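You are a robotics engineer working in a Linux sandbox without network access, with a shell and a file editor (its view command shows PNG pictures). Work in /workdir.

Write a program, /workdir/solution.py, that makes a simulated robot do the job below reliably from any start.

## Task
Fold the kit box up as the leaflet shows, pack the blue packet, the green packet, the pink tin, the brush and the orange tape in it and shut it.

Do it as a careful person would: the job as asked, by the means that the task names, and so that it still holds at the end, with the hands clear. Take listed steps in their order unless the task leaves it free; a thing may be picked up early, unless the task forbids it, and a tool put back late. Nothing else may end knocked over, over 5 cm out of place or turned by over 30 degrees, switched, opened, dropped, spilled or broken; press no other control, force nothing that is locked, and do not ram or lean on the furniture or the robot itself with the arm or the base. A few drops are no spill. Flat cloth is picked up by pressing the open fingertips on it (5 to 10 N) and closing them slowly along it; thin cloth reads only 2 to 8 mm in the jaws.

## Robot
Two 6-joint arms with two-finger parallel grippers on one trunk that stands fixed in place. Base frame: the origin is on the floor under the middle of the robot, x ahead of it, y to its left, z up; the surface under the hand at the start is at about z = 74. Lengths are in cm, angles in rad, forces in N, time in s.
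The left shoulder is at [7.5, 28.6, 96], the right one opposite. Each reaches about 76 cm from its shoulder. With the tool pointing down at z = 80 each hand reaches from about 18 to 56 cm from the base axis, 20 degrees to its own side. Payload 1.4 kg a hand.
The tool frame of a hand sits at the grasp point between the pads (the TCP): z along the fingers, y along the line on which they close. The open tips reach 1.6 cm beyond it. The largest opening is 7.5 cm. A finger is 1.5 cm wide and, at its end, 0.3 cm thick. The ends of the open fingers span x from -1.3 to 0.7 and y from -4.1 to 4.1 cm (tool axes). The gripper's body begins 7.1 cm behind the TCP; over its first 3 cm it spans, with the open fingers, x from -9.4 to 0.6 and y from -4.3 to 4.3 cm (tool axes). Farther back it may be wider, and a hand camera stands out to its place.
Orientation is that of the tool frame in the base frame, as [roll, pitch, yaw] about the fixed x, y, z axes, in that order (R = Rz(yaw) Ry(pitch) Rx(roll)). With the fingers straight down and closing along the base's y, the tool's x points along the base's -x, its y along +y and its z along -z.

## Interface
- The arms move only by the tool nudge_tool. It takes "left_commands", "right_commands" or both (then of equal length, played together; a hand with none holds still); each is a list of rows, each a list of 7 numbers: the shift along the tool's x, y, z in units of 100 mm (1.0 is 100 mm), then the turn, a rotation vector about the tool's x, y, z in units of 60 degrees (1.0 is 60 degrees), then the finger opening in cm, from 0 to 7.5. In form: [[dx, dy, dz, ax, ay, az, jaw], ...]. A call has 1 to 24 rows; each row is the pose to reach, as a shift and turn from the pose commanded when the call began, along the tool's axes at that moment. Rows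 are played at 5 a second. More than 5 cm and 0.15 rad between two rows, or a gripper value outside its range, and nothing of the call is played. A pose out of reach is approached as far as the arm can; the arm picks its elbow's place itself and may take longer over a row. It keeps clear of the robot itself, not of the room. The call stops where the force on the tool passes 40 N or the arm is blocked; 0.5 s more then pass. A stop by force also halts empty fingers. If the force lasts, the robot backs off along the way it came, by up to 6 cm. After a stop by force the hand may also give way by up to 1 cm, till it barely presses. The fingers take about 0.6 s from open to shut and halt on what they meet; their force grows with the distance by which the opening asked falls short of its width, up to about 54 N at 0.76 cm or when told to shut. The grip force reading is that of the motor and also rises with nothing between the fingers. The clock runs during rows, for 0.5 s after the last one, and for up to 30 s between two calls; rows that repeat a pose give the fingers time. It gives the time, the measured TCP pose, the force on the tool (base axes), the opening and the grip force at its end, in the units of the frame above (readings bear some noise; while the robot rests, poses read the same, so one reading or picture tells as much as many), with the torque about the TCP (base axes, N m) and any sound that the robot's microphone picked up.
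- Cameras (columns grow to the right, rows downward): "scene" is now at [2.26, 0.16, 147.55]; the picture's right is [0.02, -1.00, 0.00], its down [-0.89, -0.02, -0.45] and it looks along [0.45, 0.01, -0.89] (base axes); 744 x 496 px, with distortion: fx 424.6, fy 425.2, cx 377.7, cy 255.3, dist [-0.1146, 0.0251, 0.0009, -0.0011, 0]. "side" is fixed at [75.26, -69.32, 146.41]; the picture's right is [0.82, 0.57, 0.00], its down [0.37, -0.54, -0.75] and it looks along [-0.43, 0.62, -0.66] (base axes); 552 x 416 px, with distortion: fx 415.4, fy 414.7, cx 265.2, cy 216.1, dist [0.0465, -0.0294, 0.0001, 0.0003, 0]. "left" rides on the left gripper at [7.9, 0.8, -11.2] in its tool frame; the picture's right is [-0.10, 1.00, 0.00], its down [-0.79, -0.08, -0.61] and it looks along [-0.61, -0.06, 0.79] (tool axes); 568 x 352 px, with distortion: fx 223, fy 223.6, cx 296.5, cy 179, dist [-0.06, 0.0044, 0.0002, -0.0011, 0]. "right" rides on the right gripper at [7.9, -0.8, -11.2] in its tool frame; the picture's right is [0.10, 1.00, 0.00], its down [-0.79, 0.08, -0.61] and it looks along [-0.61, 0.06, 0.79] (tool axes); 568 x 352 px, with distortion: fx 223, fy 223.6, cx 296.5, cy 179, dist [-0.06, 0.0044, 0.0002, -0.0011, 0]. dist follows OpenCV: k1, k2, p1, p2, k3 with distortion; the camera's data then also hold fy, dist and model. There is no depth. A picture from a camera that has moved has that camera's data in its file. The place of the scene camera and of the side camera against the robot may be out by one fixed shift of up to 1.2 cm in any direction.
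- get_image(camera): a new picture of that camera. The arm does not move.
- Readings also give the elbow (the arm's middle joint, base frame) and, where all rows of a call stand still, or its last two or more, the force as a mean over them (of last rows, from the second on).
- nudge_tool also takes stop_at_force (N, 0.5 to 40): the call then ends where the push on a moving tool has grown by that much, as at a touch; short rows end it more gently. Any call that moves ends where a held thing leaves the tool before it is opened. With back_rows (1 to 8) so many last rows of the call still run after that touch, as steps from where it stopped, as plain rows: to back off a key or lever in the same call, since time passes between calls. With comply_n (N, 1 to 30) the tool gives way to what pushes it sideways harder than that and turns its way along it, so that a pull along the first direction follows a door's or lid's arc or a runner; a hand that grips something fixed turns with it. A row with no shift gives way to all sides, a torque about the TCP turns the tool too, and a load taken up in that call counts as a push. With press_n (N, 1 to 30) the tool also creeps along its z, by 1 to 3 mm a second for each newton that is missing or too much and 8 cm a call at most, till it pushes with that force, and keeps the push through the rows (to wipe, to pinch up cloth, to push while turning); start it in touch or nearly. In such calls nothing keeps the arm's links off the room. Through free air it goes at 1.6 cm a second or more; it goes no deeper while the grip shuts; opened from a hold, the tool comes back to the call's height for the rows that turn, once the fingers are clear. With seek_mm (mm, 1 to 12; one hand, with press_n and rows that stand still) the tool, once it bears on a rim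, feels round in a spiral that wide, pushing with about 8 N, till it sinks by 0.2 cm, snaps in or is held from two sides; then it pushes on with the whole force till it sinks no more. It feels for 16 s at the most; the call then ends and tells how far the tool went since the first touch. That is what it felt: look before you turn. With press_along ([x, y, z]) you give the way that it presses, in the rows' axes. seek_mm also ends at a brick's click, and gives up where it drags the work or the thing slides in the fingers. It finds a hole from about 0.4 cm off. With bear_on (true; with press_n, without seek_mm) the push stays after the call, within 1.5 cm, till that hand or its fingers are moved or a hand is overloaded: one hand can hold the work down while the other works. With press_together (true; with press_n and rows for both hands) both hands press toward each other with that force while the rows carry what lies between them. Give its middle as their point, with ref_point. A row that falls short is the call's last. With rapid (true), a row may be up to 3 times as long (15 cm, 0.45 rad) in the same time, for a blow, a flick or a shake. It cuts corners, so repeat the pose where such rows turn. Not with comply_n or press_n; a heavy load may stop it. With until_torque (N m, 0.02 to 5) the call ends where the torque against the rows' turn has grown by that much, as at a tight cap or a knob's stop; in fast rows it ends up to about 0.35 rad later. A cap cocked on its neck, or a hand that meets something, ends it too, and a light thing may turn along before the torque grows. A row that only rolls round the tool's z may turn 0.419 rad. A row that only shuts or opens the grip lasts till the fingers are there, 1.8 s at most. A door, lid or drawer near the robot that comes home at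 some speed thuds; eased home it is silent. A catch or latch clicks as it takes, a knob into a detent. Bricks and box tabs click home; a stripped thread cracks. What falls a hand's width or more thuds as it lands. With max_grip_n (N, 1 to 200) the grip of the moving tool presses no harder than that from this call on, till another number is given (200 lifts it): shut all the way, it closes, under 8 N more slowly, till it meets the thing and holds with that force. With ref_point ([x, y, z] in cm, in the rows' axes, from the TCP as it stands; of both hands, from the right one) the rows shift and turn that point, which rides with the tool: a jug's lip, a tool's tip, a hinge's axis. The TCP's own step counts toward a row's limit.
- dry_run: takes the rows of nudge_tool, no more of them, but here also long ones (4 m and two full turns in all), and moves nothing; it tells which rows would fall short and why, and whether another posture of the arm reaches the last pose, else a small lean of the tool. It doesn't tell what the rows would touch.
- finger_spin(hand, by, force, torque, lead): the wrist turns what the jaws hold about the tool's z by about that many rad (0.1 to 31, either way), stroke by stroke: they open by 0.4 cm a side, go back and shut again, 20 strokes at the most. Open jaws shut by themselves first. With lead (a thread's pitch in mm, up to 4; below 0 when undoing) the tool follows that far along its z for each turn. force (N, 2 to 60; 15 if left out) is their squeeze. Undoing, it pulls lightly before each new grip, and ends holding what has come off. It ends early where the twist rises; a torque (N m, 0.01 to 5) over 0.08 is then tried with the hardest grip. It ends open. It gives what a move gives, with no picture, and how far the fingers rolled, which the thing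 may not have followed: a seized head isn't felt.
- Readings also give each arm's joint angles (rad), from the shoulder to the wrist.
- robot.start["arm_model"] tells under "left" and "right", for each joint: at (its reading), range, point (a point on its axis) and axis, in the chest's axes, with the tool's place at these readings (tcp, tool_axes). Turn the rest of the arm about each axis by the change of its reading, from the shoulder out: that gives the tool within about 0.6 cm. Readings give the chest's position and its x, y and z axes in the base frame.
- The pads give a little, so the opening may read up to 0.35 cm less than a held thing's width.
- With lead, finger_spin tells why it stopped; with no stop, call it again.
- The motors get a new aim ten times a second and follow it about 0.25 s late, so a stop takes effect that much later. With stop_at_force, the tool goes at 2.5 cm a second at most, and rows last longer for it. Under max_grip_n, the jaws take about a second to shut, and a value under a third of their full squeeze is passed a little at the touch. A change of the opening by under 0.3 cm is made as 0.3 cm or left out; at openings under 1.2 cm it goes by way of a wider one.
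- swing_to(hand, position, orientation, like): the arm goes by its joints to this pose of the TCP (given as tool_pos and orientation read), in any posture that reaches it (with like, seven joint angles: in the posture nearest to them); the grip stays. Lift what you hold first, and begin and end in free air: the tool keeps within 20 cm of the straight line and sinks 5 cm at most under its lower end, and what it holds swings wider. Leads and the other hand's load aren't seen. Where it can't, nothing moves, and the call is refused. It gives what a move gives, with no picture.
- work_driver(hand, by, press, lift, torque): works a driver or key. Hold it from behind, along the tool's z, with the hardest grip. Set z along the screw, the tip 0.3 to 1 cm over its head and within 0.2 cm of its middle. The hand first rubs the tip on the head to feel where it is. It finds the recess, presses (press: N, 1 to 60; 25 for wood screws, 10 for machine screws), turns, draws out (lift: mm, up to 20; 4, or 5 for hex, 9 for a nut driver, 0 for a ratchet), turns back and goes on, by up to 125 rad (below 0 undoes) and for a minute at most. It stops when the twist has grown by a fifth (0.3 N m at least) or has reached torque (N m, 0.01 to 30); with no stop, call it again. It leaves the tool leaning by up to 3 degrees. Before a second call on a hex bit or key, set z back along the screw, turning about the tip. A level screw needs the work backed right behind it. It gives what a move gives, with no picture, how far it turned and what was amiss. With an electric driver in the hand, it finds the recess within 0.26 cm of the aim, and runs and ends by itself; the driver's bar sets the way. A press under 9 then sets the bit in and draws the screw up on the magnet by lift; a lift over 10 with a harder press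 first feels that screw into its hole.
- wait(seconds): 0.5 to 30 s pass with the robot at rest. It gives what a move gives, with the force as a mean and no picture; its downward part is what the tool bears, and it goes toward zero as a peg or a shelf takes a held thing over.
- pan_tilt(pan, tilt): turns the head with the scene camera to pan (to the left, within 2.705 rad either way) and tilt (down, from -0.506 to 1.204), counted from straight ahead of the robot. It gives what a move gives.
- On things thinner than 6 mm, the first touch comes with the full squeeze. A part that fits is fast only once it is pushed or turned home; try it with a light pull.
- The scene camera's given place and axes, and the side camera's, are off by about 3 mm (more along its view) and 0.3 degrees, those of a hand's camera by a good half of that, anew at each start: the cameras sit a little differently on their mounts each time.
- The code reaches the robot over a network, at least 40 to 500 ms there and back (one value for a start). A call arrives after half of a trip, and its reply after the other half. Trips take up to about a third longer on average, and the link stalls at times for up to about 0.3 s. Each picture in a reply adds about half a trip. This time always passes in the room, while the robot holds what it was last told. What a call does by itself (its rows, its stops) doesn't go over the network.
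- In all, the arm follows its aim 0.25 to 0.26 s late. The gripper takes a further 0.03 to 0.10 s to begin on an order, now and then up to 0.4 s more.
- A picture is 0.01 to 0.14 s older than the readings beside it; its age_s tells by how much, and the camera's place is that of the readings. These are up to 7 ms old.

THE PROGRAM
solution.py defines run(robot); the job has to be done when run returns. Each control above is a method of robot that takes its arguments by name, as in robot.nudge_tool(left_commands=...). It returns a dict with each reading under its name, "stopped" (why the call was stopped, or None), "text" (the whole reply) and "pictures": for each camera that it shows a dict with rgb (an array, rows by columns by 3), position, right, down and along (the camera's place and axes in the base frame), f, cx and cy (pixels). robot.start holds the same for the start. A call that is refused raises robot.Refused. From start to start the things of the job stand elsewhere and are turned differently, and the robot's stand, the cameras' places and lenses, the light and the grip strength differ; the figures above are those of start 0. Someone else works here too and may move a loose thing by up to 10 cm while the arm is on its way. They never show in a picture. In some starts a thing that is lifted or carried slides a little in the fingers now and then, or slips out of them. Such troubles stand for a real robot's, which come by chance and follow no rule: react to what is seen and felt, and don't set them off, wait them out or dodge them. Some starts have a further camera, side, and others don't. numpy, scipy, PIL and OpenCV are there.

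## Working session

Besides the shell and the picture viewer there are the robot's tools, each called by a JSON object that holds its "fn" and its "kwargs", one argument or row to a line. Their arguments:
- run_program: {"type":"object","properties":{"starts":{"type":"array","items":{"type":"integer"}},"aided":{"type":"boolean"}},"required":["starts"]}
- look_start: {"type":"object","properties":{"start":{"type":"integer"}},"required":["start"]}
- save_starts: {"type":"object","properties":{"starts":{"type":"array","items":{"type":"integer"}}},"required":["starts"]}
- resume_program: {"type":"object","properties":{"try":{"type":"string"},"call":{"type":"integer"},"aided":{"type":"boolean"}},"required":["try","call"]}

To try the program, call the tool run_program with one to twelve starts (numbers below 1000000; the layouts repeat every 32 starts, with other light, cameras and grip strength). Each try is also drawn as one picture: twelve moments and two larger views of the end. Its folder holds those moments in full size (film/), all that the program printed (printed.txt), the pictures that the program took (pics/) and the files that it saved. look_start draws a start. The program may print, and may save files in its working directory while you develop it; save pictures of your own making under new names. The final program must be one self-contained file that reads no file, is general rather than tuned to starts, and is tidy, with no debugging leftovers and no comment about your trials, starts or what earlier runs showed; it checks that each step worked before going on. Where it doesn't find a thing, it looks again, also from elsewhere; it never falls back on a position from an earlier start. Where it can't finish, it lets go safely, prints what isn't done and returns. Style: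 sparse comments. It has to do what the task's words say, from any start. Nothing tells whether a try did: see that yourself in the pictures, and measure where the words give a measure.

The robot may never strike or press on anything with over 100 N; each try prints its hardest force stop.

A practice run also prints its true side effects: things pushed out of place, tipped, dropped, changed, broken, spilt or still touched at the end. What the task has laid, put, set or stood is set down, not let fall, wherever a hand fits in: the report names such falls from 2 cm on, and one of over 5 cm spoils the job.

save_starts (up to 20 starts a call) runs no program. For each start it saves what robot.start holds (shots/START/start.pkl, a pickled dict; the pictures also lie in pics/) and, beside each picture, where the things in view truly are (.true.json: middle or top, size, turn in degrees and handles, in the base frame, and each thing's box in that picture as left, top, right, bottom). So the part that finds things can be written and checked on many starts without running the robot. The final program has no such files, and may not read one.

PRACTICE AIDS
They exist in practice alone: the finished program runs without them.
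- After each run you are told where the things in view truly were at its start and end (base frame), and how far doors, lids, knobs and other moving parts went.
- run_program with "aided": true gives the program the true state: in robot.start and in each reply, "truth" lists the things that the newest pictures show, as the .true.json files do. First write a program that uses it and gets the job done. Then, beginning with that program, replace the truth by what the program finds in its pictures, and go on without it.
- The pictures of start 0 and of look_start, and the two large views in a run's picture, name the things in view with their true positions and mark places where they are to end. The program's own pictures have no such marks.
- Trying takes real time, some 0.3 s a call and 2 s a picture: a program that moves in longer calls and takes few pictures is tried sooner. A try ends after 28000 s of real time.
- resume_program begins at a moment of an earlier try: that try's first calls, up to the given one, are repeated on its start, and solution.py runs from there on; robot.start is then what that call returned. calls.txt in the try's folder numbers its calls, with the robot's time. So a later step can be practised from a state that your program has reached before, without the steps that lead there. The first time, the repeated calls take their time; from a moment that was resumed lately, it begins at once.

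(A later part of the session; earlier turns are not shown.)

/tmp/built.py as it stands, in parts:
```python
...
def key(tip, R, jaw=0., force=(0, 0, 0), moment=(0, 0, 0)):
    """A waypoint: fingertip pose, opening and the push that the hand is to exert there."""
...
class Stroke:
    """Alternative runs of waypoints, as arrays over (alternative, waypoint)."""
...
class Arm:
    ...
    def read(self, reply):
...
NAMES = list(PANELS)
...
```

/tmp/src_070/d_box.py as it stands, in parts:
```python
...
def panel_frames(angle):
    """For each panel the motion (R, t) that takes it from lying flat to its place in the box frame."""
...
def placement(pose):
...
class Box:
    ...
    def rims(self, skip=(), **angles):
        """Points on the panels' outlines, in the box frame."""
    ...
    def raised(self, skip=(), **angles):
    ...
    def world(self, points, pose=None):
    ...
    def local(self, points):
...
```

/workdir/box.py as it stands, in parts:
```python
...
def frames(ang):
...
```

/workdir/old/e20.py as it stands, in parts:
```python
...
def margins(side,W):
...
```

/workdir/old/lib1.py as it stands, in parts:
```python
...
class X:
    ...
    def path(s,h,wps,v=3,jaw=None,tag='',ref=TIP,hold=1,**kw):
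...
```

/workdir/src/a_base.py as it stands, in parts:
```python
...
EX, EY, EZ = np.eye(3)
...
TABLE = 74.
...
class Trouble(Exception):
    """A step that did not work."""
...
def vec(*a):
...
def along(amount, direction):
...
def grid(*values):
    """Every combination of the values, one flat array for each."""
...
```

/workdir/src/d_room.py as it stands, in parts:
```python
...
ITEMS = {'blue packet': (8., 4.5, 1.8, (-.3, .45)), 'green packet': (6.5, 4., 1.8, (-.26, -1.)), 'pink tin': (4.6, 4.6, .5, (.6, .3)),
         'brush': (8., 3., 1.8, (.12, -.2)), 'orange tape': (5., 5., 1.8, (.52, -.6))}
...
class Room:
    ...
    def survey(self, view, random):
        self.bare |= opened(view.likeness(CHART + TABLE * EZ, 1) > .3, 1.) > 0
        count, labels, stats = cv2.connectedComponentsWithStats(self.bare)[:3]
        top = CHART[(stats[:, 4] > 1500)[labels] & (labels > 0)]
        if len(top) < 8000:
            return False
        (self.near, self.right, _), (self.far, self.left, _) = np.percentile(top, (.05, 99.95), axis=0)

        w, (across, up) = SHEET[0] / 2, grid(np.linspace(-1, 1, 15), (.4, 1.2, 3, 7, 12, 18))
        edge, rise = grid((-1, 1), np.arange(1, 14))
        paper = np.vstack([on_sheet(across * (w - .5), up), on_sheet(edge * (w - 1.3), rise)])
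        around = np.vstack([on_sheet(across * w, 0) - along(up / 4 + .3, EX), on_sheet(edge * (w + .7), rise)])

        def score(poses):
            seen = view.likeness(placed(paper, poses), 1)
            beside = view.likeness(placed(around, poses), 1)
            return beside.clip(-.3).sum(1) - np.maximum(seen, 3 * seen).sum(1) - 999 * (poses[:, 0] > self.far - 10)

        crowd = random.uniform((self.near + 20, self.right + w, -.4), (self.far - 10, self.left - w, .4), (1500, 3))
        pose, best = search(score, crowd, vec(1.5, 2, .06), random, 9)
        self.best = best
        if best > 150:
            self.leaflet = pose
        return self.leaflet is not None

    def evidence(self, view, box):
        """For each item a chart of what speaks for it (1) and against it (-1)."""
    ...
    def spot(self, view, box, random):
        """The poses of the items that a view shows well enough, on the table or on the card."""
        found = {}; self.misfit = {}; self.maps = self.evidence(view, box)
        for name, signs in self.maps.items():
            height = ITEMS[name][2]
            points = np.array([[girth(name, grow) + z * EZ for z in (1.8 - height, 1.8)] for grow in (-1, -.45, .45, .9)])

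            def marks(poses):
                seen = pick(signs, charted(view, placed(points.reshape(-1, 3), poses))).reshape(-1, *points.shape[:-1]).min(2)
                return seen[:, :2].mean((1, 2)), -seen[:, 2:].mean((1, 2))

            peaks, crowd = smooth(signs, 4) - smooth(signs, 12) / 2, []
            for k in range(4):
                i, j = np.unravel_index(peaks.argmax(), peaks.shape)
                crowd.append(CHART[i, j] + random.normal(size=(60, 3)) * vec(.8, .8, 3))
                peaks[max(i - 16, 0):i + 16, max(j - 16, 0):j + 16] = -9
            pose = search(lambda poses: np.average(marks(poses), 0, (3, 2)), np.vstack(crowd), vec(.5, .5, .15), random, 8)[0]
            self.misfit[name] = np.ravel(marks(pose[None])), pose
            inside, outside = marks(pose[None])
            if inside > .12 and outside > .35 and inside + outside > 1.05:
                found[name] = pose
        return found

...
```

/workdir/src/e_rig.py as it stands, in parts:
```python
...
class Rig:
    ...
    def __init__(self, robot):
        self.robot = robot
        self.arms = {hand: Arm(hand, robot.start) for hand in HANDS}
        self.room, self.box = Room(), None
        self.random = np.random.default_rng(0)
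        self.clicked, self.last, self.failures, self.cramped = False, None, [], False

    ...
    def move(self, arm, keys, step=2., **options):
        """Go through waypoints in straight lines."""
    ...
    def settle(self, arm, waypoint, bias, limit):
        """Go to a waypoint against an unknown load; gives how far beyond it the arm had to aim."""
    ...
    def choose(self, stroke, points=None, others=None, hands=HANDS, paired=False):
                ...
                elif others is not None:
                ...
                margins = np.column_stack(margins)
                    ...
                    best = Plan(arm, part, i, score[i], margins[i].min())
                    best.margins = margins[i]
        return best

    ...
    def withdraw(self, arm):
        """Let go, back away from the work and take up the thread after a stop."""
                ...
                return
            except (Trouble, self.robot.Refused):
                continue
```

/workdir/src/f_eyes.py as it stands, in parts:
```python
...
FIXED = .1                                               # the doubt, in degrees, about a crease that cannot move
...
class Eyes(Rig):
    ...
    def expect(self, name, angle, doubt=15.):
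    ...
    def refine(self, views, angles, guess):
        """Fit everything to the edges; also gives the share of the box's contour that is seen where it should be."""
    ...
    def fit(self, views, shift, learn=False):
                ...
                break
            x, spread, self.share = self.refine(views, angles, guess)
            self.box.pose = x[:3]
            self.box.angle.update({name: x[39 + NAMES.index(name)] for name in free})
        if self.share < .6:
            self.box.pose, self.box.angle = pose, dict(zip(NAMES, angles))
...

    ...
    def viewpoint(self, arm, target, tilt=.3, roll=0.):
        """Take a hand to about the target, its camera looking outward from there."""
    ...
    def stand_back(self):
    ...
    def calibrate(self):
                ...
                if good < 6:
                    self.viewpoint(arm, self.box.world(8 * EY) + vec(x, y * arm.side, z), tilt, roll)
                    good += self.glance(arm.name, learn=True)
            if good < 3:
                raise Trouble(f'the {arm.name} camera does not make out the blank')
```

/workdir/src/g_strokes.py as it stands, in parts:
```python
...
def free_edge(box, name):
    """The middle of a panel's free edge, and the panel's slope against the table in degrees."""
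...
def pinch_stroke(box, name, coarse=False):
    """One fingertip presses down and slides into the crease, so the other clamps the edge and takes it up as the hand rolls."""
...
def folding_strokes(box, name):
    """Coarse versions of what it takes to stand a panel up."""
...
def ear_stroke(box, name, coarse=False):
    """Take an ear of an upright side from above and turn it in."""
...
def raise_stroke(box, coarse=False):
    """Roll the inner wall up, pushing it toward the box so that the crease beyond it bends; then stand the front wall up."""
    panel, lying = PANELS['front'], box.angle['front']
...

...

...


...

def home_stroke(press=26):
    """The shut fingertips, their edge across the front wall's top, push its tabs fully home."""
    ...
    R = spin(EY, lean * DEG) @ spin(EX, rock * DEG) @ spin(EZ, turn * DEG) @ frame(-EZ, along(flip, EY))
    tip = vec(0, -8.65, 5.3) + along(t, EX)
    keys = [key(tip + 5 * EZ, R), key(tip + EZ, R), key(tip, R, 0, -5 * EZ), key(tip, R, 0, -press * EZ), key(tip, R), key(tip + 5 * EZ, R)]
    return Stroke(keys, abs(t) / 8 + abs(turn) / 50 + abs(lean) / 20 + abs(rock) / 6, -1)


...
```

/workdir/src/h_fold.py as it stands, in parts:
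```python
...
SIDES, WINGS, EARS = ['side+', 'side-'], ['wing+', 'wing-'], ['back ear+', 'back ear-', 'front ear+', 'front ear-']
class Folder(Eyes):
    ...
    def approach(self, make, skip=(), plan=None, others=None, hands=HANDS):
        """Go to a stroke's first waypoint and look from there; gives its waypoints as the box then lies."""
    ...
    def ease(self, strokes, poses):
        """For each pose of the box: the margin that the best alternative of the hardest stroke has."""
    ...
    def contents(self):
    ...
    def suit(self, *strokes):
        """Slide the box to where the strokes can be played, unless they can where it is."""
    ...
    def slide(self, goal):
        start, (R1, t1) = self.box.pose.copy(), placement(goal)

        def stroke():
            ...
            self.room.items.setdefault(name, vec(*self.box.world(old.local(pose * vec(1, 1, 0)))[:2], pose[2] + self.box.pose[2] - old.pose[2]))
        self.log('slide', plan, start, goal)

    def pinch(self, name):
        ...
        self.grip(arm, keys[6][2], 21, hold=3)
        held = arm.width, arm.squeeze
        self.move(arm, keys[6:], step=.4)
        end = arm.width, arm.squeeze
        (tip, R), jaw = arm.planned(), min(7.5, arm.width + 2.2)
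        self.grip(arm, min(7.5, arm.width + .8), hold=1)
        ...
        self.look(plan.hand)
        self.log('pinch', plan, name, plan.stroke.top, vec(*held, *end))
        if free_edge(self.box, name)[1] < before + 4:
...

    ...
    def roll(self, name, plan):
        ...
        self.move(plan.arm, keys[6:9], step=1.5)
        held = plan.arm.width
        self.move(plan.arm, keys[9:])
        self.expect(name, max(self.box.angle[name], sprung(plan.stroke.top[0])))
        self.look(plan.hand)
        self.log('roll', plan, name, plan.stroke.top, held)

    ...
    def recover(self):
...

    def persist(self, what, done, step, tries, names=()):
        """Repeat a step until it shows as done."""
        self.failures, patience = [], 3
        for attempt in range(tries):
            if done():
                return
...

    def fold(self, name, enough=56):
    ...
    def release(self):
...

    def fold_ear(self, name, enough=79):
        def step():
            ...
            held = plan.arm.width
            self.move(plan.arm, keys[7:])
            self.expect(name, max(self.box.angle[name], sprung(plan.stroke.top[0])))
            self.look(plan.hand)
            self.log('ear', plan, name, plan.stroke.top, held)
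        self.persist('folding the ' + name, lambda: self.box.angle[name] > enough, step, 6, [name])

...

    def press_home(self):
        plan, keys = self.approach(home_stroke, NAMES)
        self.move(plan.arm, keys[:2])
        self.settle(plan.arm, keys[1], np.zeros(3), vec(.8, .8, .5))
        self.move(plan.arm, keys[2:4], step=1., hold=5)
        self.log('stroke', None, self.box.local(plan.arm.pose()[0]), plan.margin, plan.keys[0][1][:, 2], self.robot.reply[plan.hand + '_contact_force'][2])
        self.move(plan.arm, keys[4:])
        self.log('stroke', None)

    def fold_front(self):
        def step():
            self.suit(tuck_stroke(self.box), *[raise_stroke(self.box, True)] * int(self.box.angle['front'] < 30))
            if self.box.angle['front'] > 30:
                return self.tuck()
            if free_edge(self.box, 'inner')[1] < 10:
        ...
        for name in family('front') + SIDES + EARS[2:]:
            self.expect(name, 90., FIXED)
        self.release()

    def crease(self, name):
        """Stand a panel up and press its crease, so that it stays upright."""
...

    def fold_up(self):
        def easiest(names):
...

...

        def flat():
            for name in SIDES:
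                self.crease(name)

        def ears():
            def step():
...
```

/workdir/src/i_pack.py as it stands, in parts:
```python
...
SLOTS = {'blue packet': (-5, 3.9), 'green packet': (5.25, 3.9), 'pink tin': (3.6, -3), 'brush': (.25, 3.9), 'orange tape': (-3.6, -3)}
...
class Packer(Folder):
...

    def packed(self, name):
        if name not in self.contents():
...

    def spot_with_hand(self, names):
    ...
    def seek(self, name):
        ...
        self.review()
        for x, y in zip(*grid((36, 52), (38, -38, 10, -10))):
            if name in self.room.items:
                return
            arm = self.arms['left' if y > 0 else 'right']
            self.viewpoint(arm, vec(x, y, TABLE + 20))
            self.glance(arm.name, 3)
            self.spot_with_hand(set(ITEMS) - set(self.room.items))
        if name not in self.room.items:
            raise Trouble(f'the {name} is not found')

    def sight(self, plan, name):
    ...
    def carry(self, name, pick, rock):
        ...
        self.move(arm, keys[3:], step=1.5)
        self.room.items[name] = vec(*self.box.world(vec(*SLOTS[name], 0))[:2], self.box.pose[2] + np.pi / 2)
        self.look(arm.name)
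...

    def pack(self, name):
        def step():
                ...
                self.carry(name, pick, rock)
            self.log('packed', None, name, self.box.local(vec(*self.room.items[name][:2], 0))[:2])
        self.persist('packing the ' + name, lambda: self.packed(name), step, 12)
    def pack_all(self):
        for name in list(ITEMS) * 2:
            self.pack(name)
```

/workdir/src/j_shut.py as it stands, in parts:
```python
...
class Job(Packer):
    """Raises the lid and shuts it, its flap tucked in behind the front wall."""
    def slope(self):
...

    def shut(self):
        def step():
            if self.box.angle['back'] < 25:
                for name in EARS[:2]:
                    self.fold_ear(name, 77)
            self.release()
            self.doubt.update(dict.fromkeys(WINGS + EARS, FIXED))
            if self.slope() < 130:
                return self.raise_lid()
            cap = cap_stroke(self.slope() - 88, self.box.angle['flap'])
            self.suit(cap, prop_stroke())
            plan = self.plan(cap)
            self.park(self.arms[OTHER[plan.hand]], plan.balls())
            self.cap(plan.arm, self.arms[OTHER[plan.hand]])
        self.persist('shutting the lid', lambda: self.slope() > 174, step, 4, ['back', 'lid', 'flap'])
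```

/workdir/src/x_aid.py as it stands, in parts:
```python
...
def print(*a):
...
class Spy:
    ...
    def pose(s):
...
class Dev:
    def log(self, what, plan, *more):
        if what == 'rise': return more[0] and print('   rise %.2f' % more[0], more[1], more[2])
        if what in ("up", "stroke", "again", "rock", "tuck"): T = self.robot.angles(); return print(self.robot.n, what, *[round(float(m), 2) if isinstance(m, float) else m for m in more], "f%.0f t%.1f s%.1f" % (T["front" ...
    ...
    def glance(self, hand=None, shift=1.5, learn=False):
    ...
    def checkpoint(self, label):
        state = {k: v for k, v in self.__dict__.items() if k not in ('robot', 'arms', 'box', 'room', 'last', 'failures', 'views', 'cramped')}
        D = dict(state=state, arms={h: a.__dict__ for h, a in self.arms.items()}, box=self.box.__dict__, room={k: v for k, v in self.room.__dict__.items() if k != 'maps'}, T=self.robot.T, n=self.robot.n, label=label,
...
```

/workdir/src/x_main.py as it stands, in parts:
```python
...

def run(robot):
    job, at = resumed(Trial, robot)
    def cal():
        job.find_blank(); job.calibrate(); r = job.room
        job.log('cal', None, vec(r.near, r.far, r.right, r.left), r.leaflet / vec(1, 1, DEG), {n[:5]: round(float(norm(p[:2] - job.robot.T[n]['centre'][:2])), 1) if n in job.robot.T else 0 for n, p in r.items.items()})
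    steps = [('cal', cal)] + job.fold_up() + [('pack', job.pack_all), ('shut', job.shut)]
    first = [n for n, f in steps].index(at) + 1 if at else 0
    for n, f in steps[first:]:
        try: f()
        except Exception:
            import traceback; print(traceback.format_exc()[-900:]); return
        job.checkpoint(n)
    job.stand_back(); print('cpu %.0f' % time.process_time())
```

```bash
cd /workdir; cat > /tmp/e2.py <<'E'
import sys; sys.path.append('/tmp'); from sub import *
P='/workdir/src/i_pack.py'; J='/workdir/src/j_shut.py'; R='/workdir/src/e_rig.py'; Y='/workdir/src/f_eyes.py'; O='/workdir/src/d_room.py'
sub(G,'def home_stroke(press=26):','def home_stroke():')
sub(G,'''    tip = vec(0, -8.65, 5.3) + along(t, EX)
    keys = [key(tip + 5 * EZ, R), key(tip + EZ, R), key(tip, R, 0, -5 * EZ), key(tip, R, 0, -press * EZ), key(tip, R), key(tip + 5 * EZ, R)]
    return Stroke(keys, abs''','''    tip = vec(0, -8.6, 5.3) + along(t, EX)
    keys = [key(tip + 5 * EZ, R), key(tip + EZ, R), key(tip, R, 0, -3 * EZ), key(tip, R, 0, -26 * EZ), key(tip, R), key(tip + 5 * EZ, R)]
    return Stroke(keys, abs''')
s=open(H).read()
a=s.index('    def press_home'); b=s.index('    def fold_front')
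s=s[:a]+'''    def press_home(self):
        """The tabs hold by friction, and each grip on the wall eases them out a little."""
        try:
            plan, keys = self.approach(home_stroke, NAMES)
            self.settle(plan.arm, keys[1], np.zeros(3), vec(.8, .8, .5))
            for again in range(3):
                self.move(plan.arm, keys[2:4], step=1., hold=4)
            self.move(plan.arm, keys[4:])
            self.log('stroke', None, 'home', plan.margin)
        except self.troubles as trouble:
            print(f'pressing the tabs home: {trouble}')
            self.recover()

'''+s[b:]
a=s.index('    def fold_up')
s=s[:a]+'''    def easiest(self, names):
        return sorted(names, key=lambda name: -self.ease(folding_strokes(self.box, name), self.box.pose[None])[0])

    def fold_sides(self):
        for name in self.easiest(SIDES):
            self.fold(name)
        for name in SIDES:
            self.crease(name)

    def fold_ears(self):
        """The inner wall's edge is lifted first, while the ears are not yet in the hand's way."""
        def step():
            self.suit(pinch_stroke(self.box, 'inner', True))
            self.pinch('inner')
        self.persist('lifting the inner wall', lambda: free_edge(self.box, 'inner')[1] > 12, step, 9)
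        self.shift(*[ear_stroke(self.box, name, True) for name in EARS])
        for name in EARS:
            self.fold_ear(name)

    def fold_lid(self):
        for name in self.easiest(WINGS):
            self.fold(name)
        self.fold('flap', 48)
        for name in WINGS:
            self.crease(name)
        self.release()
'''
s=s.replace("except (Trouble, self.robot.Refused)","except self.troubles")
open(H,'w').write(s)
sub(H,'''        self.shift(*[ear_stroke(self.box, name, True) for name in EARS])
''','''        self.attempt('making room for the ears', lambda: self.suit(*[ear_stroke(self.box, name, True) for name in EARS]))
''')
sub(H,'''        try:
            plan, keys = self.approach(home_stroke, NAMES)
            self.settle(plan.arm, keys[1], np.zeros(3), vec(.8, .8, .5))
            for again in range(3):
                self.move(plan.arm, keys[2:4], step=1., hold=4)
            self.move(plan.arm, keys[4:])
            self.log('stroke', None, 'home', plan.margin)
        except self.troubles as trouble:
            print(f'pressing the tabs home: {trouble}')
            self.recover()
''','''        self.release()
        plan, keys = self.approach(home_stroke, NAMES)
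        self.settle(plan.arm, keys[1], np.zeros(3), vec(.8, .8, .5))
        for again in range(3):
            self.move(plan.arm, keys[2:4], step=1., hold=4)
        self.move(plan.arm, keys[4:])
        self.log('stroke', None, 'home', plan.margin)
''')
sub(H,'''            self.expect(name, 90., FIXED)
        self.release()
''','''            self.expect(name, 90., FIXED)
        self.attempt('pressing the tabs home', self.press_home)
''')
sub(H,'''            self.crease(name)
        self.release()
''','''            self.crease(name)
        self.attempt('letting go of the box', self.release)
''')
sub(H,'''    def persist(self, what, done, step, tries, names=()):''','''    def attempt(self, what, step, names=()):
        """Take a step; if it goes wrong, let go and look again, with the named creases in doubt."""
        try:
            step()
        except self.troubles as trouble:
            print(f'{what}: {trouble}')
            self.failures += [self.last] * bool(self.last)
            self.doubt.update(dict.fromkeys(names, 20.))
            self.recover()
            self.cramped = isinstance(trouble, Cramped)
            self.log('review', None)

    def persist(self, what, done, step, tries, names=()):''')
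sub(H,'''            try:
                step()
            except self.troubles as trouble:
                print(f'{what}: {trouble}')
                self.failures += [self.last] * bool(self.last)
                self.doubt.update(dict.fromkeys(names, 20.))
                self.recover()
                self.cramped = isinstance(trouble, Cramped)
                self.log('review', None)
''','''            self.attempt(what, step, names)
''')
sub(H,'''        for attempt in range(tries):
            if done():''','''        for again in range(tries):
            if done():''')
sub(H,'''        held = arm.width, arm.squeeze
        self.move(arm, keys[6:], step=.4)
        end = arm.width, arm.squeeze
''','''        self.move(arm, keys[6:], step=.4)
''')
sub(H,", plan.stroke.top, vec(*held, *end))",", plan.stroke.top)")
sub(H,'''        held = plan.arm.width
        self.move(plan.arm, keys[9:])''','''        self.move(plan.arm, keys[9:])''')
sub(H,"'roll', plan, name, plan.stroke.top, held)","'roll', plan, name, plan.stroke.top)")
sub(H,'''            held = plan.arm.width
            self.move(plan.arm, keys[7:])''','''            self.move(plan.arm, keys[7:])''')
sub(H,"'ear', plan, name, plan.stroke.top, held)","'ear', plan, name, plan.stroke.top)")
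sub(H,"        start, (R1, t1) = self.box.pose.copy(), placement(goal)\n","        R1, t1 = placement(goal)\n")
sub(H,"self.log('slide', plan, start, goal)","self.log('slide', plan, old.pose, goal)")
sub(R,"        self.robot = robot\n","        self.robot, self.troubles = robot, (Trouble, robot.Refused, np.linalg.LinAlgError)\n")
sub(R,"except (Trouble, self.robot.Refused):","except self.troubles:")
sub(R,"                    best.margins = margins[i]\n","")
sub(O,"        self.best = best\n","")
sub(O,"        found = {}; self.misfit = {}; self.maps = self.evidence(view, box)\n        for name, signs in self.maps.items():","        found = {}\n        for name, signs in self.evidence(view, box).items():")
sub(O,"            self.misfit[name] = np.ravel(marks(pose[None])), pose\n","")
sub(Y,"x, spread, self.share = self.refine(views, angles, guess)","x, spread, share = self.refine(views, angles, guess)")
sub(Y,"        if self.share < .6:","        self.log('share', None, share)\n        if share < .6:")
sub(Y,'''                    self.viewpoint(arm, self.box.world(8 * EY) + vec(x, y * arm.side, z), tilt, roll)
                    good += self.glance(arm.name, learn=True)
''','''                    try:
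                        self.viewpoint(arm, self.box.world(8 * EY) + vec(x, y * arm.side, z), tilt, roll)
                        good += self.glance(arm.name, learn=True)
                    except self.troubles:
                        self.withdraw(arm)
''')
X='/workdir/src/x_aid.py'
sub(X,"        if what == 'rise':","        if what == 'share': self.share = more[0]; return\n        if what == 'rise':")
sub(X,"not in ('robot', 'arms', 'box', 'room', 'last',","not in ('robot', 'troubles', 'arms', 'box', 'room', 'last',")
sub(P,'''        for x, y in zip(*grid((36, 52), (38, -38, 10, -10))):
            if name in self.room.items:
                return
            arm = self.arms['left' if y > 0 else 'right']
            self.viewpoint(arm, vec(x, y, TABLE + 20))
            self.glance(arm.name, 3)
            self.spot_with_hand(set(ITEMS) - set(self.room.items))
        if name not in self.room.items:
            raise Trouble(f'the {name} is not found')
''','''        over_box = [self.box.pose[:2] + (-6, aside) for aside in (-8, 8)] * (name in self.room.handled)
        for x, y in over_box + list(zip(*grid((36, 52), (38, -38, 10, -10)))):
            if name in self.room.items:
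                return
            arm = self.arms['left' if y > self.box.pose[1] else 'right']
            self.viewpoint(arm, vec(x, y, TABLE + 20))
            self.glance(arm.name, 3)
            self.spot_with_hand(set(ITEMS) - set(self.room.items))
        if name in self.room.stowed:
            self.room.items.setdefault(name, self.slot(name))
        if name not in self.room.items:
            raise Trouble(f'the {name} is not found')
''')
sub(P,'''    def packed(self, name):''','''    def slot(self, name):
        return vec(*self.box.world(vec(*SLOTS[name], 0))[:2], self.box.pose[2] + np.pi / 2)

    def packed(self, name):''')
sub(P,"self.room.items[name] = vec(*self.box.world(vec(*SLOTS[name], 0))[:2], self.box.pose[2] + np.pi / 2)","self.room.items[name] = self.slot(name)")
sub(P,'''        for name in list(ITEMS) * 2:
            self.pack(name)
''','''        for name in list(ITEMS) * 2:
            self.attempt('packing', lambda: self.pack(name))
        missing = set(ITEMS) - set(self.contents()) - (self.room.stowed - set(self.room.items))
        if missing:
            raise Trouble('not in the box: the ' + ', the '.join(sorted(missing)))
''')
sub(P,"self.log('packed', None, name, self.box.local(vec(*self.room.items[name][:2], 0))[:2])","self.log('packed', None, name, self.box.local(self.room.items[name] * vec(1, 1, 0))[:2])")
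sub(J,'''            if self.box.angle['back'] < 25:
                for name in EARS[:2]:
                    self.fold_ear(name, 77)
''','''            for name in EARS[:2] * int(self.box.angle['back'] < 25):
                if self.box.angle[name] < 77:
                    self.attempt('turning an ear back in', lambda: self.fold_ear(name, 77, 3))
''')
sub(J,"step, 4, ['back', 'lid', 'flap'])\n","""step, 6, ['back', 'lid', 'flap'])

    def leave(self):
        for again in range(3):
            try:
                for arm in self.arms.values():
                    self.withdraw(arm)
                return self.stand_back()
            except self.troubles as trouble:
                print(f'standing back: {trouble}')

    def finish(self):
        self.shut()
        self.attempt('pressing the tabs home', self.press_home)
        self.attempt('looking the box over', self.review, ['lid'])
        self.shut()
""")
sub(H,"def fold_ear(self, name, enough=79):","def fold_ear(self, name, enough=79, tries=6):")
sub(H,"lambda: self.box.angle[name] > enough, step, 6, [name])","lambda: self.box.angle[name] > enough, step, tries, [name])")
sub(G,'"""Roll the inner wall up, pushing it toward the box so that the crease beyond it bends; then stand the front wall up."""','"""Roll the inner wall up, pushing it toward the box so that its own crease bends; then stand the front wall up by it."""')
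open('/workdir/src/z_run.py','w').write('''

def run(robot):
    job = Job(robot)
    steps = {'finding the blank': job.find_blank, 'checking the hands against the cameras': job.calibrate,
             'standing the sides up': job.fold_sides, 'turning the ears in': job.fold_ears,
             'rolling the front wall over': job.fold_front, "folding the lid's wings and flap": job.fold_lid,
             'packing': job.pack_all, 'shutting the lid': job.finish}
    try:
        for what, step in list(steps.items()):
            step()
            del steps[what]
        print('The box is folded, packed and shut.')
    except job.troubles as trouble:
        print(f'Stopped: {trouble}. Not done: {"; ".join(steps)}.')
    finally:
        job.leave()
''')
sub('/workdir/src/x_main.py',"job.fold_up() + [('pack', job.pack_all), ('shut', job.shut)]","[('flat', job.fold_sides), ('ears', job.fold_ears), ('front', job.fold_front), ('wings', job.fold_lid), ('pack', job.pack_all), ('shut', job.finish)]")
sub('/workdir/src/x_main.py',"print(traceback.format_exc()[-900:]); return","print(traceback.format_exc()[-900:]); break")
sub('/workdir/src/x_main.py',"job.stand_back(); print","job.leave(); print")
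E
python3 /tmp/e2.py; ./mk.sh; sed -n 1,40p src/a_base.py | head -30; sed -n 60,95p src/d_box.py
```

```text
import re

import numpy as np
import cv2
from scipy.spatial.transform import Rotation

DEG = np.pi / 180
EX, EY, EZ = np.eye(3)
HANDS = ('left', 'right')
OTHER = dict(left='right', right='left')
TABLE = 74.
TIP = np.array([0.05, 0., 1.6])


class Trouble(Exception):
    """A step that did not work."""


class Cramped(Trouble):
    """A step that the arms cannot do with the box where it is."""


def vec(*a):
    return np.array(a, float)


def norm(v):
    return np.linalg.norm(v, axis=-1)




def placement(pose):
    return rotv(EZ * pose[2]), vec(pose[0], pose[1], TABLE)


def family(name):
    return [name] + [n for child, panel in PANELS.items() if panel.parent == name for n in family(child)]


class Box:
    def __init__(self, pose):
        self.pose = np.array(pose, float)
        self.angle = dict.fromkeys(PANELS, 0.)

    def angles(self):
        return np.array([list(self.angle.values())])

    def rims(self, skip=(), **angles):
        """Points on the panels' outlines, in the box frame."""
        frames = panel_frames({**self.angle, **angles})
        return np.vstack([PANELS[n].rim[:0 if n in skip else None] @ R.T + t for n, (R, t) in frames.items()])

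    def raised(self, skip=(), **angles):
        points = self.rims(skip, **angles)
        return points[points[:, 2] > 1.2]

    def world(self, points, pose=None):
        R, t = placement(self.pose if pose is None else pose)
        return points @ R.T + t

    def local(self, points):
        R, t = placement(self.pose)
        return (points - t) @ R
```

```bash
cd /workdir; python3 - <<'E'
import sys; sys.path.append('/tmp'); from sub import *
J='/workdir/src/j_shut.py'; B='/workdir/src/d_box.py'
sub(J,"    def shut(self):","    def shut(self, enough=174):")
sub(J,"lambda: self.slope() > 174","lambda: self.slope() > enough")
sub(J,"""self.review, ['lid'])
        self.shut()""","""self.review)
        self.shut(163)""")
sub(B,"def rims(self, skip=(), **angles):","def rims(self, skip=()):")
sub(B,"        frames = panel_frames({**self.angle, **angles})\n","")
sub(B,"for n, (R, t) in frames.items()])","for n, (R, t) in panel_frames(self.angle).items()])")
sub(B,"def raised(self, skip=(), **angles):","def raised(self, skip=()):")
sub(B,"self.rims(skip, **angles)","self.rims(skip)")
E
./mk.sh; grep -n "rims(\|raised(" solution.py | grep "=.*rims(.*=" ; cat > mkfinal.sh <<'E'
#!/bin/bash
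cd /workdir/src; cat a_base.py b_reach.py c_arm.py d_box.py d_view.py d_room.py e_rig.py f_eyes.py g_strokes.py h_fold.py i_pack.py j_shut.py z_run.py | grep -v '^ *self\.log(' > ../solution.py; cd ..; python3 -c "import solution"
E
chmod +x mkfinal.sh; ./mkfinal.sh && wc -l solution.py && ./mk.sh; df -h /workdir | tail -1; du -sh runs
```

```text
2219 solution.py
/dev/vda        252G  9.2G   72G  12% /
7.3G	runs
```

{"fn": "run_program", "kwargs": {
  "starts": [64,65,67,69,72,74,75,76,77,79,82,83],
  "aided": true
}}

```text
start 64: the program ran to its end; ended at 1526 s after 672 calls; force stops 1, the hardest at 40 N; side effects: none; picture: runs/133_start64/film.png
truly, at the start (base frame, cm): kit box middle [44.8, -12.1, 74.1], turned 9.0 degrees; blue packet middle [28.8, -43.8, 74.9], turned 140.0 degrees; kit box inside top [44.8, -11.9, 74.3], turned 9.0 degrees; green packet middle [37.6, -42.0, 74.9], turned -88.0 degrees; pink tin middle [48.6, -38.5, 74.8], turned 44.0 degrees; brush middle [38.9, 34.0, 74.9], turned 154.0 degrees; orange tape middle [38.5, 49.4, 74.9], turned 96.0 degrees; kit box left front ear middle [34.1, -25.6, 74.1], turned to -0.0 degrees (shut 90.0, open 0.0); kit box left side middle [32.3, -14.0, 74.1], turned to 0.0 degrees (shut 90.0, open 0.0); kit box front wall middle [46.6, -23.6, 74.1], turned to -0.0 degrees (shut 90.0, open 0.0); kit box wall top middle [47.1, -26.5, 74.1], turned to -0.0 degrees (shut 90.0, open 0.0); kit box inner wall middle [47.5, -29.3, 74.1], turned to -0.0 degrees (shut 90.0, open 0.0); kit box left lid wing middle [29.7, 9.1, 74.1], turned to 0.0 degrees (shut 90.0, open 0.0); kit box left back ear middle [30.5, -2.5, 74.1], turned to 0.0 degrees (shut 90.0, open 0.0);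 kit box lid middle [41.3, 10.6, 74.1], turned to 0.0 degrees (shut 90.0, open 0.0); kit box back wall middle [43.0, -0.5, 74.1], turned to -0.0 degrees (shut 90.0, open 0.0)
truly, at the end (base frame, cm): kit box middle [42.3, -5.2, 74.1], turned 0.0 degrees; blue packet middle [36.4, -1.8, 75.2], turned -90.0 degrees; kit box inside top [42.3, -5.1, 74.3], turned 0.0 degrees; green packet middle [46.9, -1.3, 75.2], turned 90.0 degrees; pink tin middle [45.3, -8.2, 75.1], turned 152.0 degrees; brush middle [42.0, -1.6, 75.2], turned 88.0 degrees; orange tape middle [38.4, -8.4, 75.2], turned -99.0 degrees; kit box left front ear middle [35.0, -14.1, 76.7], turned to 89.6 degrees (shut 90.0, open 0.0); kit box wall top middle [42.3, -14.1, 79.3], turned to 87.1 degrees (shut 90.0, open 0.0); kit box front wall middle [42.3, -14.4, 76.7], turned to 89.4 degrees (shut 90.0, open 0.0); kit box inner wall middle [42.3, -13.7, 76.8], turned to 92.1 degrees (shut 90.0, open 0.0); kit box lid flap middle [42.3, -13.3, 76.7], turned to 85.8 degrees (shut 90.0, open 0.0); kit box left side middle [32.1, -5.2, 76.7], turned to 89.6 degrees (shut 90.0, open 0.0); kit box left lid wing middle [32.6, -4.8, 77.0], turned to 89.9 degrees (shut 90.0, open 0.0); kit box right front ear middle [49.5, -14.1, 76.7], turned to 89.6 degrees (shut 90.0, open 0.0)
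truly, parts that move: kit box left front ear turns from 90 (shut) to 0 (open) degrees: -0 at the start, -58 to 168.2 on the way, 89.6 at the end; kit box left side turns from 90 (shut) to 0 (open) degrees: 0 at the start, 0 to 157 on the way, 89.6 at the end; kit box front wall turns from 90 (shut) to 0 (open) degrees: -0 at the start, -0.9 to 91.7 on the way, 89.4 at the end; kit box wall top turns from 90 (shut) to 0 (open) degrees: -0 at the start, -2.1 to 88.3 on the way, 87.1 at the end; kit box inner wall turns from 90 (shut) to 0 (open) degrees: -0 at the start, -0 to 122.2 on the way, 92.1 at the end; kit box left lid wing turns from 90 (shut) to 0 (open) degrees: 0 at the start, 0 to 172 on the way, 89.9 at the end; kit box left back ear turns from 90 (shut) to 0 (open) degrees: 0 at the start, -63 to 162.5 on the way, 89.8 at the end; kit box lid turns from 90 (shut) to 0 (open) degrees: 0 at the start, -0.6 to 94.5 on the way, 93.9 at the end

start 65: the program ran to its end; ended at 1105 s after 450 calls; force stops 3, the hardest at 40 N; side effects: none; picture: runs/133_start65/film.png
truly, at the start (base frame, cm): kit box middle [44.6, -15.5, 74.1], turned 18.0 degrees; blue packet middle [29.3, -46.2, 74.9], turned 70.0 degrees; kit box inside top [44.5, -15.3, 74.3], turned 18.0 degrees; green packet middle [43.1, -52.0, 74.9], turned 75.0 degrees; pink tin middle [47.4, -41.3, 74.8], turned -176.0 degrees; brush middle [63.3, 35.3, 74.9], turned 104.0 degrees; orange tape middle [30.4, 41.8, 74.9], turned -122.0 degrees; kit box left side middle [32.5, -19.4, 74.1], turned to 0.0 degrees (shut 90.0, open 0.0); kit box left front ear middle [36.1, -30.6, 74.1], turned to -0.0 degrees (shut 90.0, open 0.0); kit box left lid wing middle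 [26.3, 3.0, 74.1], turned to 0.0 degrees (shut 90.0, open 0.0); kit box left back ear middle [28.9, -8.3, 74.1], turned to 0.0 degrees (shut 90.0, open 0.0); kit box lid middle [37.5, 6.3, 74.1], turned to 0.0 degrees (shut 90.0, open 0.0); kit box front wall middle [48.2, -26.6, 74.1], turned to -0.0 degrees (shut 90.0, open 0.0); kit box wall top middle [49.1, -29.4, 74.1], turned to -0.0 degrees (shut 90.0, open 0.0); kit box lid flap middle [34.2, 16.5, 74.1], turned to 0.0 degrees (shut 90.0, open 0.0); kit box back wall middle [41.0, -4.3, 74.1], turned to -0.0 degrees (shut 90.0, open 0.0)
truly, at the end (base frame, cm): kit box middle [41.4, 0.1, 74.2], turned 4.0 degrees; blue packet middle [29.3, -46.2, 74.9], turned 70.0 degrees; kit box inside top [41.4, 0.3, 74.3], turned 4.0 degrees; green packet middle [43.1, -52.0, 74.9], turned 75.0 degrees; pink tin middle [47.4, -41.3, 74.8], turned -176.0 degrees; brush middle [63.3, 35.3, 74.9], turned 104.0 degrees; orange tape middle [30.4, 41.8, 74.9], turned -122.0 degrees; kit box lid flap middle [38.7, 33.7, 74.2], turned to 0.3 degrees (shut 90.0, open 0.0); kit box left lid wing middle [27.9, 22.4, 74.2], turned to 0.2 degrees (shut 90.0, open 0.0); kit box lid middle [39.6, 23.0, 74.1], turned to 0.0 degrees (shut 90.0, open 0.0); kit box left front ear middle [34.1, -11.2, 76.9], turned to 50.7 degrees (shut 90.0, open 0.0); kit box inner wall middle [42.7, -17.2, 74.8], turned to 14.2 degrees (shut 90.0, open 0.0); kit box left back ear middle [33.1, 8.3, 77.0], turned to 90.0 degrees (shut 90.0, open 0.0); kit box right lid wing middle [51.2, 24.2, 74.2], turned to 0.4 degrees (shut 90.0, open 0.0); kit box wall top middle [42.5, -14.5, 74.2], turned to 0.2 degrees (shut 90.0, open 0.0); kit box back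 wall middle [40.5, 11.8, 74.2], turned to -0.0 degrees (shut 90.0, open 0.0)
truly, parts that move: kit box left side turns from 90 (shut) to 0 (open) degrees: 0 at the start, 0 to 150.7 on the way, 83.6 at the end; kit box left front ear turns from 90 (shut) to 0 (open) degrees: -0 at the start, -38.8 to 98.3 on the way, 50.7 at the end; kit box left lid wing turns from 90 (shut) to 0 (open) degrees: 0 at the start, 0 to 0.2 on the way, 0.2 at the end; kit box left back ear turns from 90 (shut) to 0 (open) degrees: 0 at the start, -38.8 to 168.6 on the way, 90 at the end; kit box lid turns from 90 (shut) to 0 (open) degrees: 0 at the start, -0.3 to 0.5 on the way, 0 at the end; kit box front wall turns from 90 (shut) to 0 (open) degrees: -0 at the start, -0.5 to 0.9 on the way, -0 at the end; kit box wall top turns from 90 (shut) to 0 (open) degrees: -0 at the start, -1.5 to 5.3 on the way, 0.2 at the end; kit box lid flap turns from 90 (shut) to 0 (open) degrees: 0 at the start, 0 to 0.3 on the way, 0.3 at the end

start 67: the program ran to its end; ended at 1680 s after 800 calls; force stops 1, the hardest at 40 N; side effects: none; picture: runs/133_start67/film.png
truly, at the start (base frame, cm): kit box middle [44.7, 6.4, 74.1], turned 29.0 degrees; blue packet middle [58.7, -17.9, 74.9], turned 159.0 degrees; kit box inside top [44.7, 6.5, 74.3], turned 29.0 degrees; green packet middle [40.0, -28.0, 74.9], turned 11.0 degrees; pink tin middle [49.2, -23.3, 74.8], turned -157.0 degrees; brush middle [38.1, 48.6, 74.9], turned 140.0 degrees; orange tape middle [46.8, 42.7, 74.9], turned -171.0 degrees; kit box lid middle [33.7, 26.4, 74.1], turned to 0.0 degrees (shut 90.0, open 0.0); kit box back wall middle [39.1, 16.6, 74.1], turned to -0.0 degrees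 (shut 90.0, open 0.0); kit box left lid wing middle [23.3, 21.1, 74.1], turned to 0.0 degrees (shut 90.0, open 0.0); kit box left back ear middle [28.0, 10.5, 74.1], turned to 0.0 degrees (shut 90.0, open 0.0); kit box right lid wing middle [43.8, 32.4, 74.1], turned to 0.0 degrees (shut 90.0, open 0.0); kit box lid flap middle [28.5, 35.9, 74.1], turned to 0.0 degrees (shut 90.0, open 0.0); kit box right back ear middle [50.2, 22.7, 74.1], turned to 0.0 degrees (shut 90.0, open 0.0); kit box left side middle [33.6, 0.2, 74.1], turned to 0.0 degrees (shut 90.0, open 0.0); kit box right side middle [55.9, 12.5, 74.1], turned to 0.0 degrees (shut 90.0, open 0.0)
truly, at the end (base frame, cm): kit box middle [41.2, 4.5, 74.1], turned 9.0 degrees; blue packet middle [35.1, 7.6, 75.2], turned -78.0 degrees; kit box inside top [41.1, 4.6, 74.3], turned 9.0 degrees; green packet middle [46.3, 6.3, 75.2], turned 78.0 degrees; pink tin middle [44.7, 0.8, 75.1], turned -61.0 degrees; brush middle [40.3, 8.3, 75.2], turned 99.0 degrees; orange tape middle [38.2, 1.4, 75.2], turned 100.0 degrees; kit box left back ear middle [32.5, 12.1, 76.7], turned to 89.5 degrees (shut 90.0, open 0.0); kit box back wall middle [39.7, 13.6, 76.7], turned to 87.6 degrees (shut 90.0, open 0.0); kit box right back ear middle [46.9, 14.4, 76.6], turned to 89.5 degrees (shut 90.0, open 0.0); kit box left front ear middle [35.4, -5.4, 76.7], turned to 89.6 degrees (shut 90.0, open 0.0); kit box left lid wing middle [31.5, 3.4, 77.0], turned to 89.6 degrees (shut 90.0, open 0.0)
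truly, parts that move: kit box lid turns from 90 (shut) to 0 (open) degrees: 0 at the start, -1.8 to 94.5 on the way, 94 at the end; kit box back wall turns from 90 (shut) to 0 (open) degrees: -0 at the start, -2.7 to 90.5 on the way, 87.6 at the end; kit box left lid wing turns from 90 (shut) to 0 (open) degrees: 0 at the start, 0 to 172 on the way, 89.6 at the end; kit box left back ear turns from 90 (shut) to 0 (open) degrees: 0 at the start, -48.6 to 165.6 on the way, 89.5 at the end; kit box right lid wing turns from 90 (shut) to 0 (open) degrees: 0 at the start, 0 to 172 on the way, 92.1 at the end; kit box lid flap turns from 90 (shut) to 0 (open) degrees: 0 at the start, 0 to 126.9 on the way, 85.8 at the end; kit box right back ear turns from 90 (shut) to 0 (open) degrees: 0 at the start, -76.2 to 156.4 on the way, 89.5 at the end; kit box left side turns from 90 (shut) to 0 (open) degrees: 0 at the start, 0 to 153.6 on the way, 89.6 at the end

start 69: the program ran to its end; ended at 1722 s after 863 calls; force stops 1, the hardest at 40 N; side effects: none; picture: runs/133_start69/film.png
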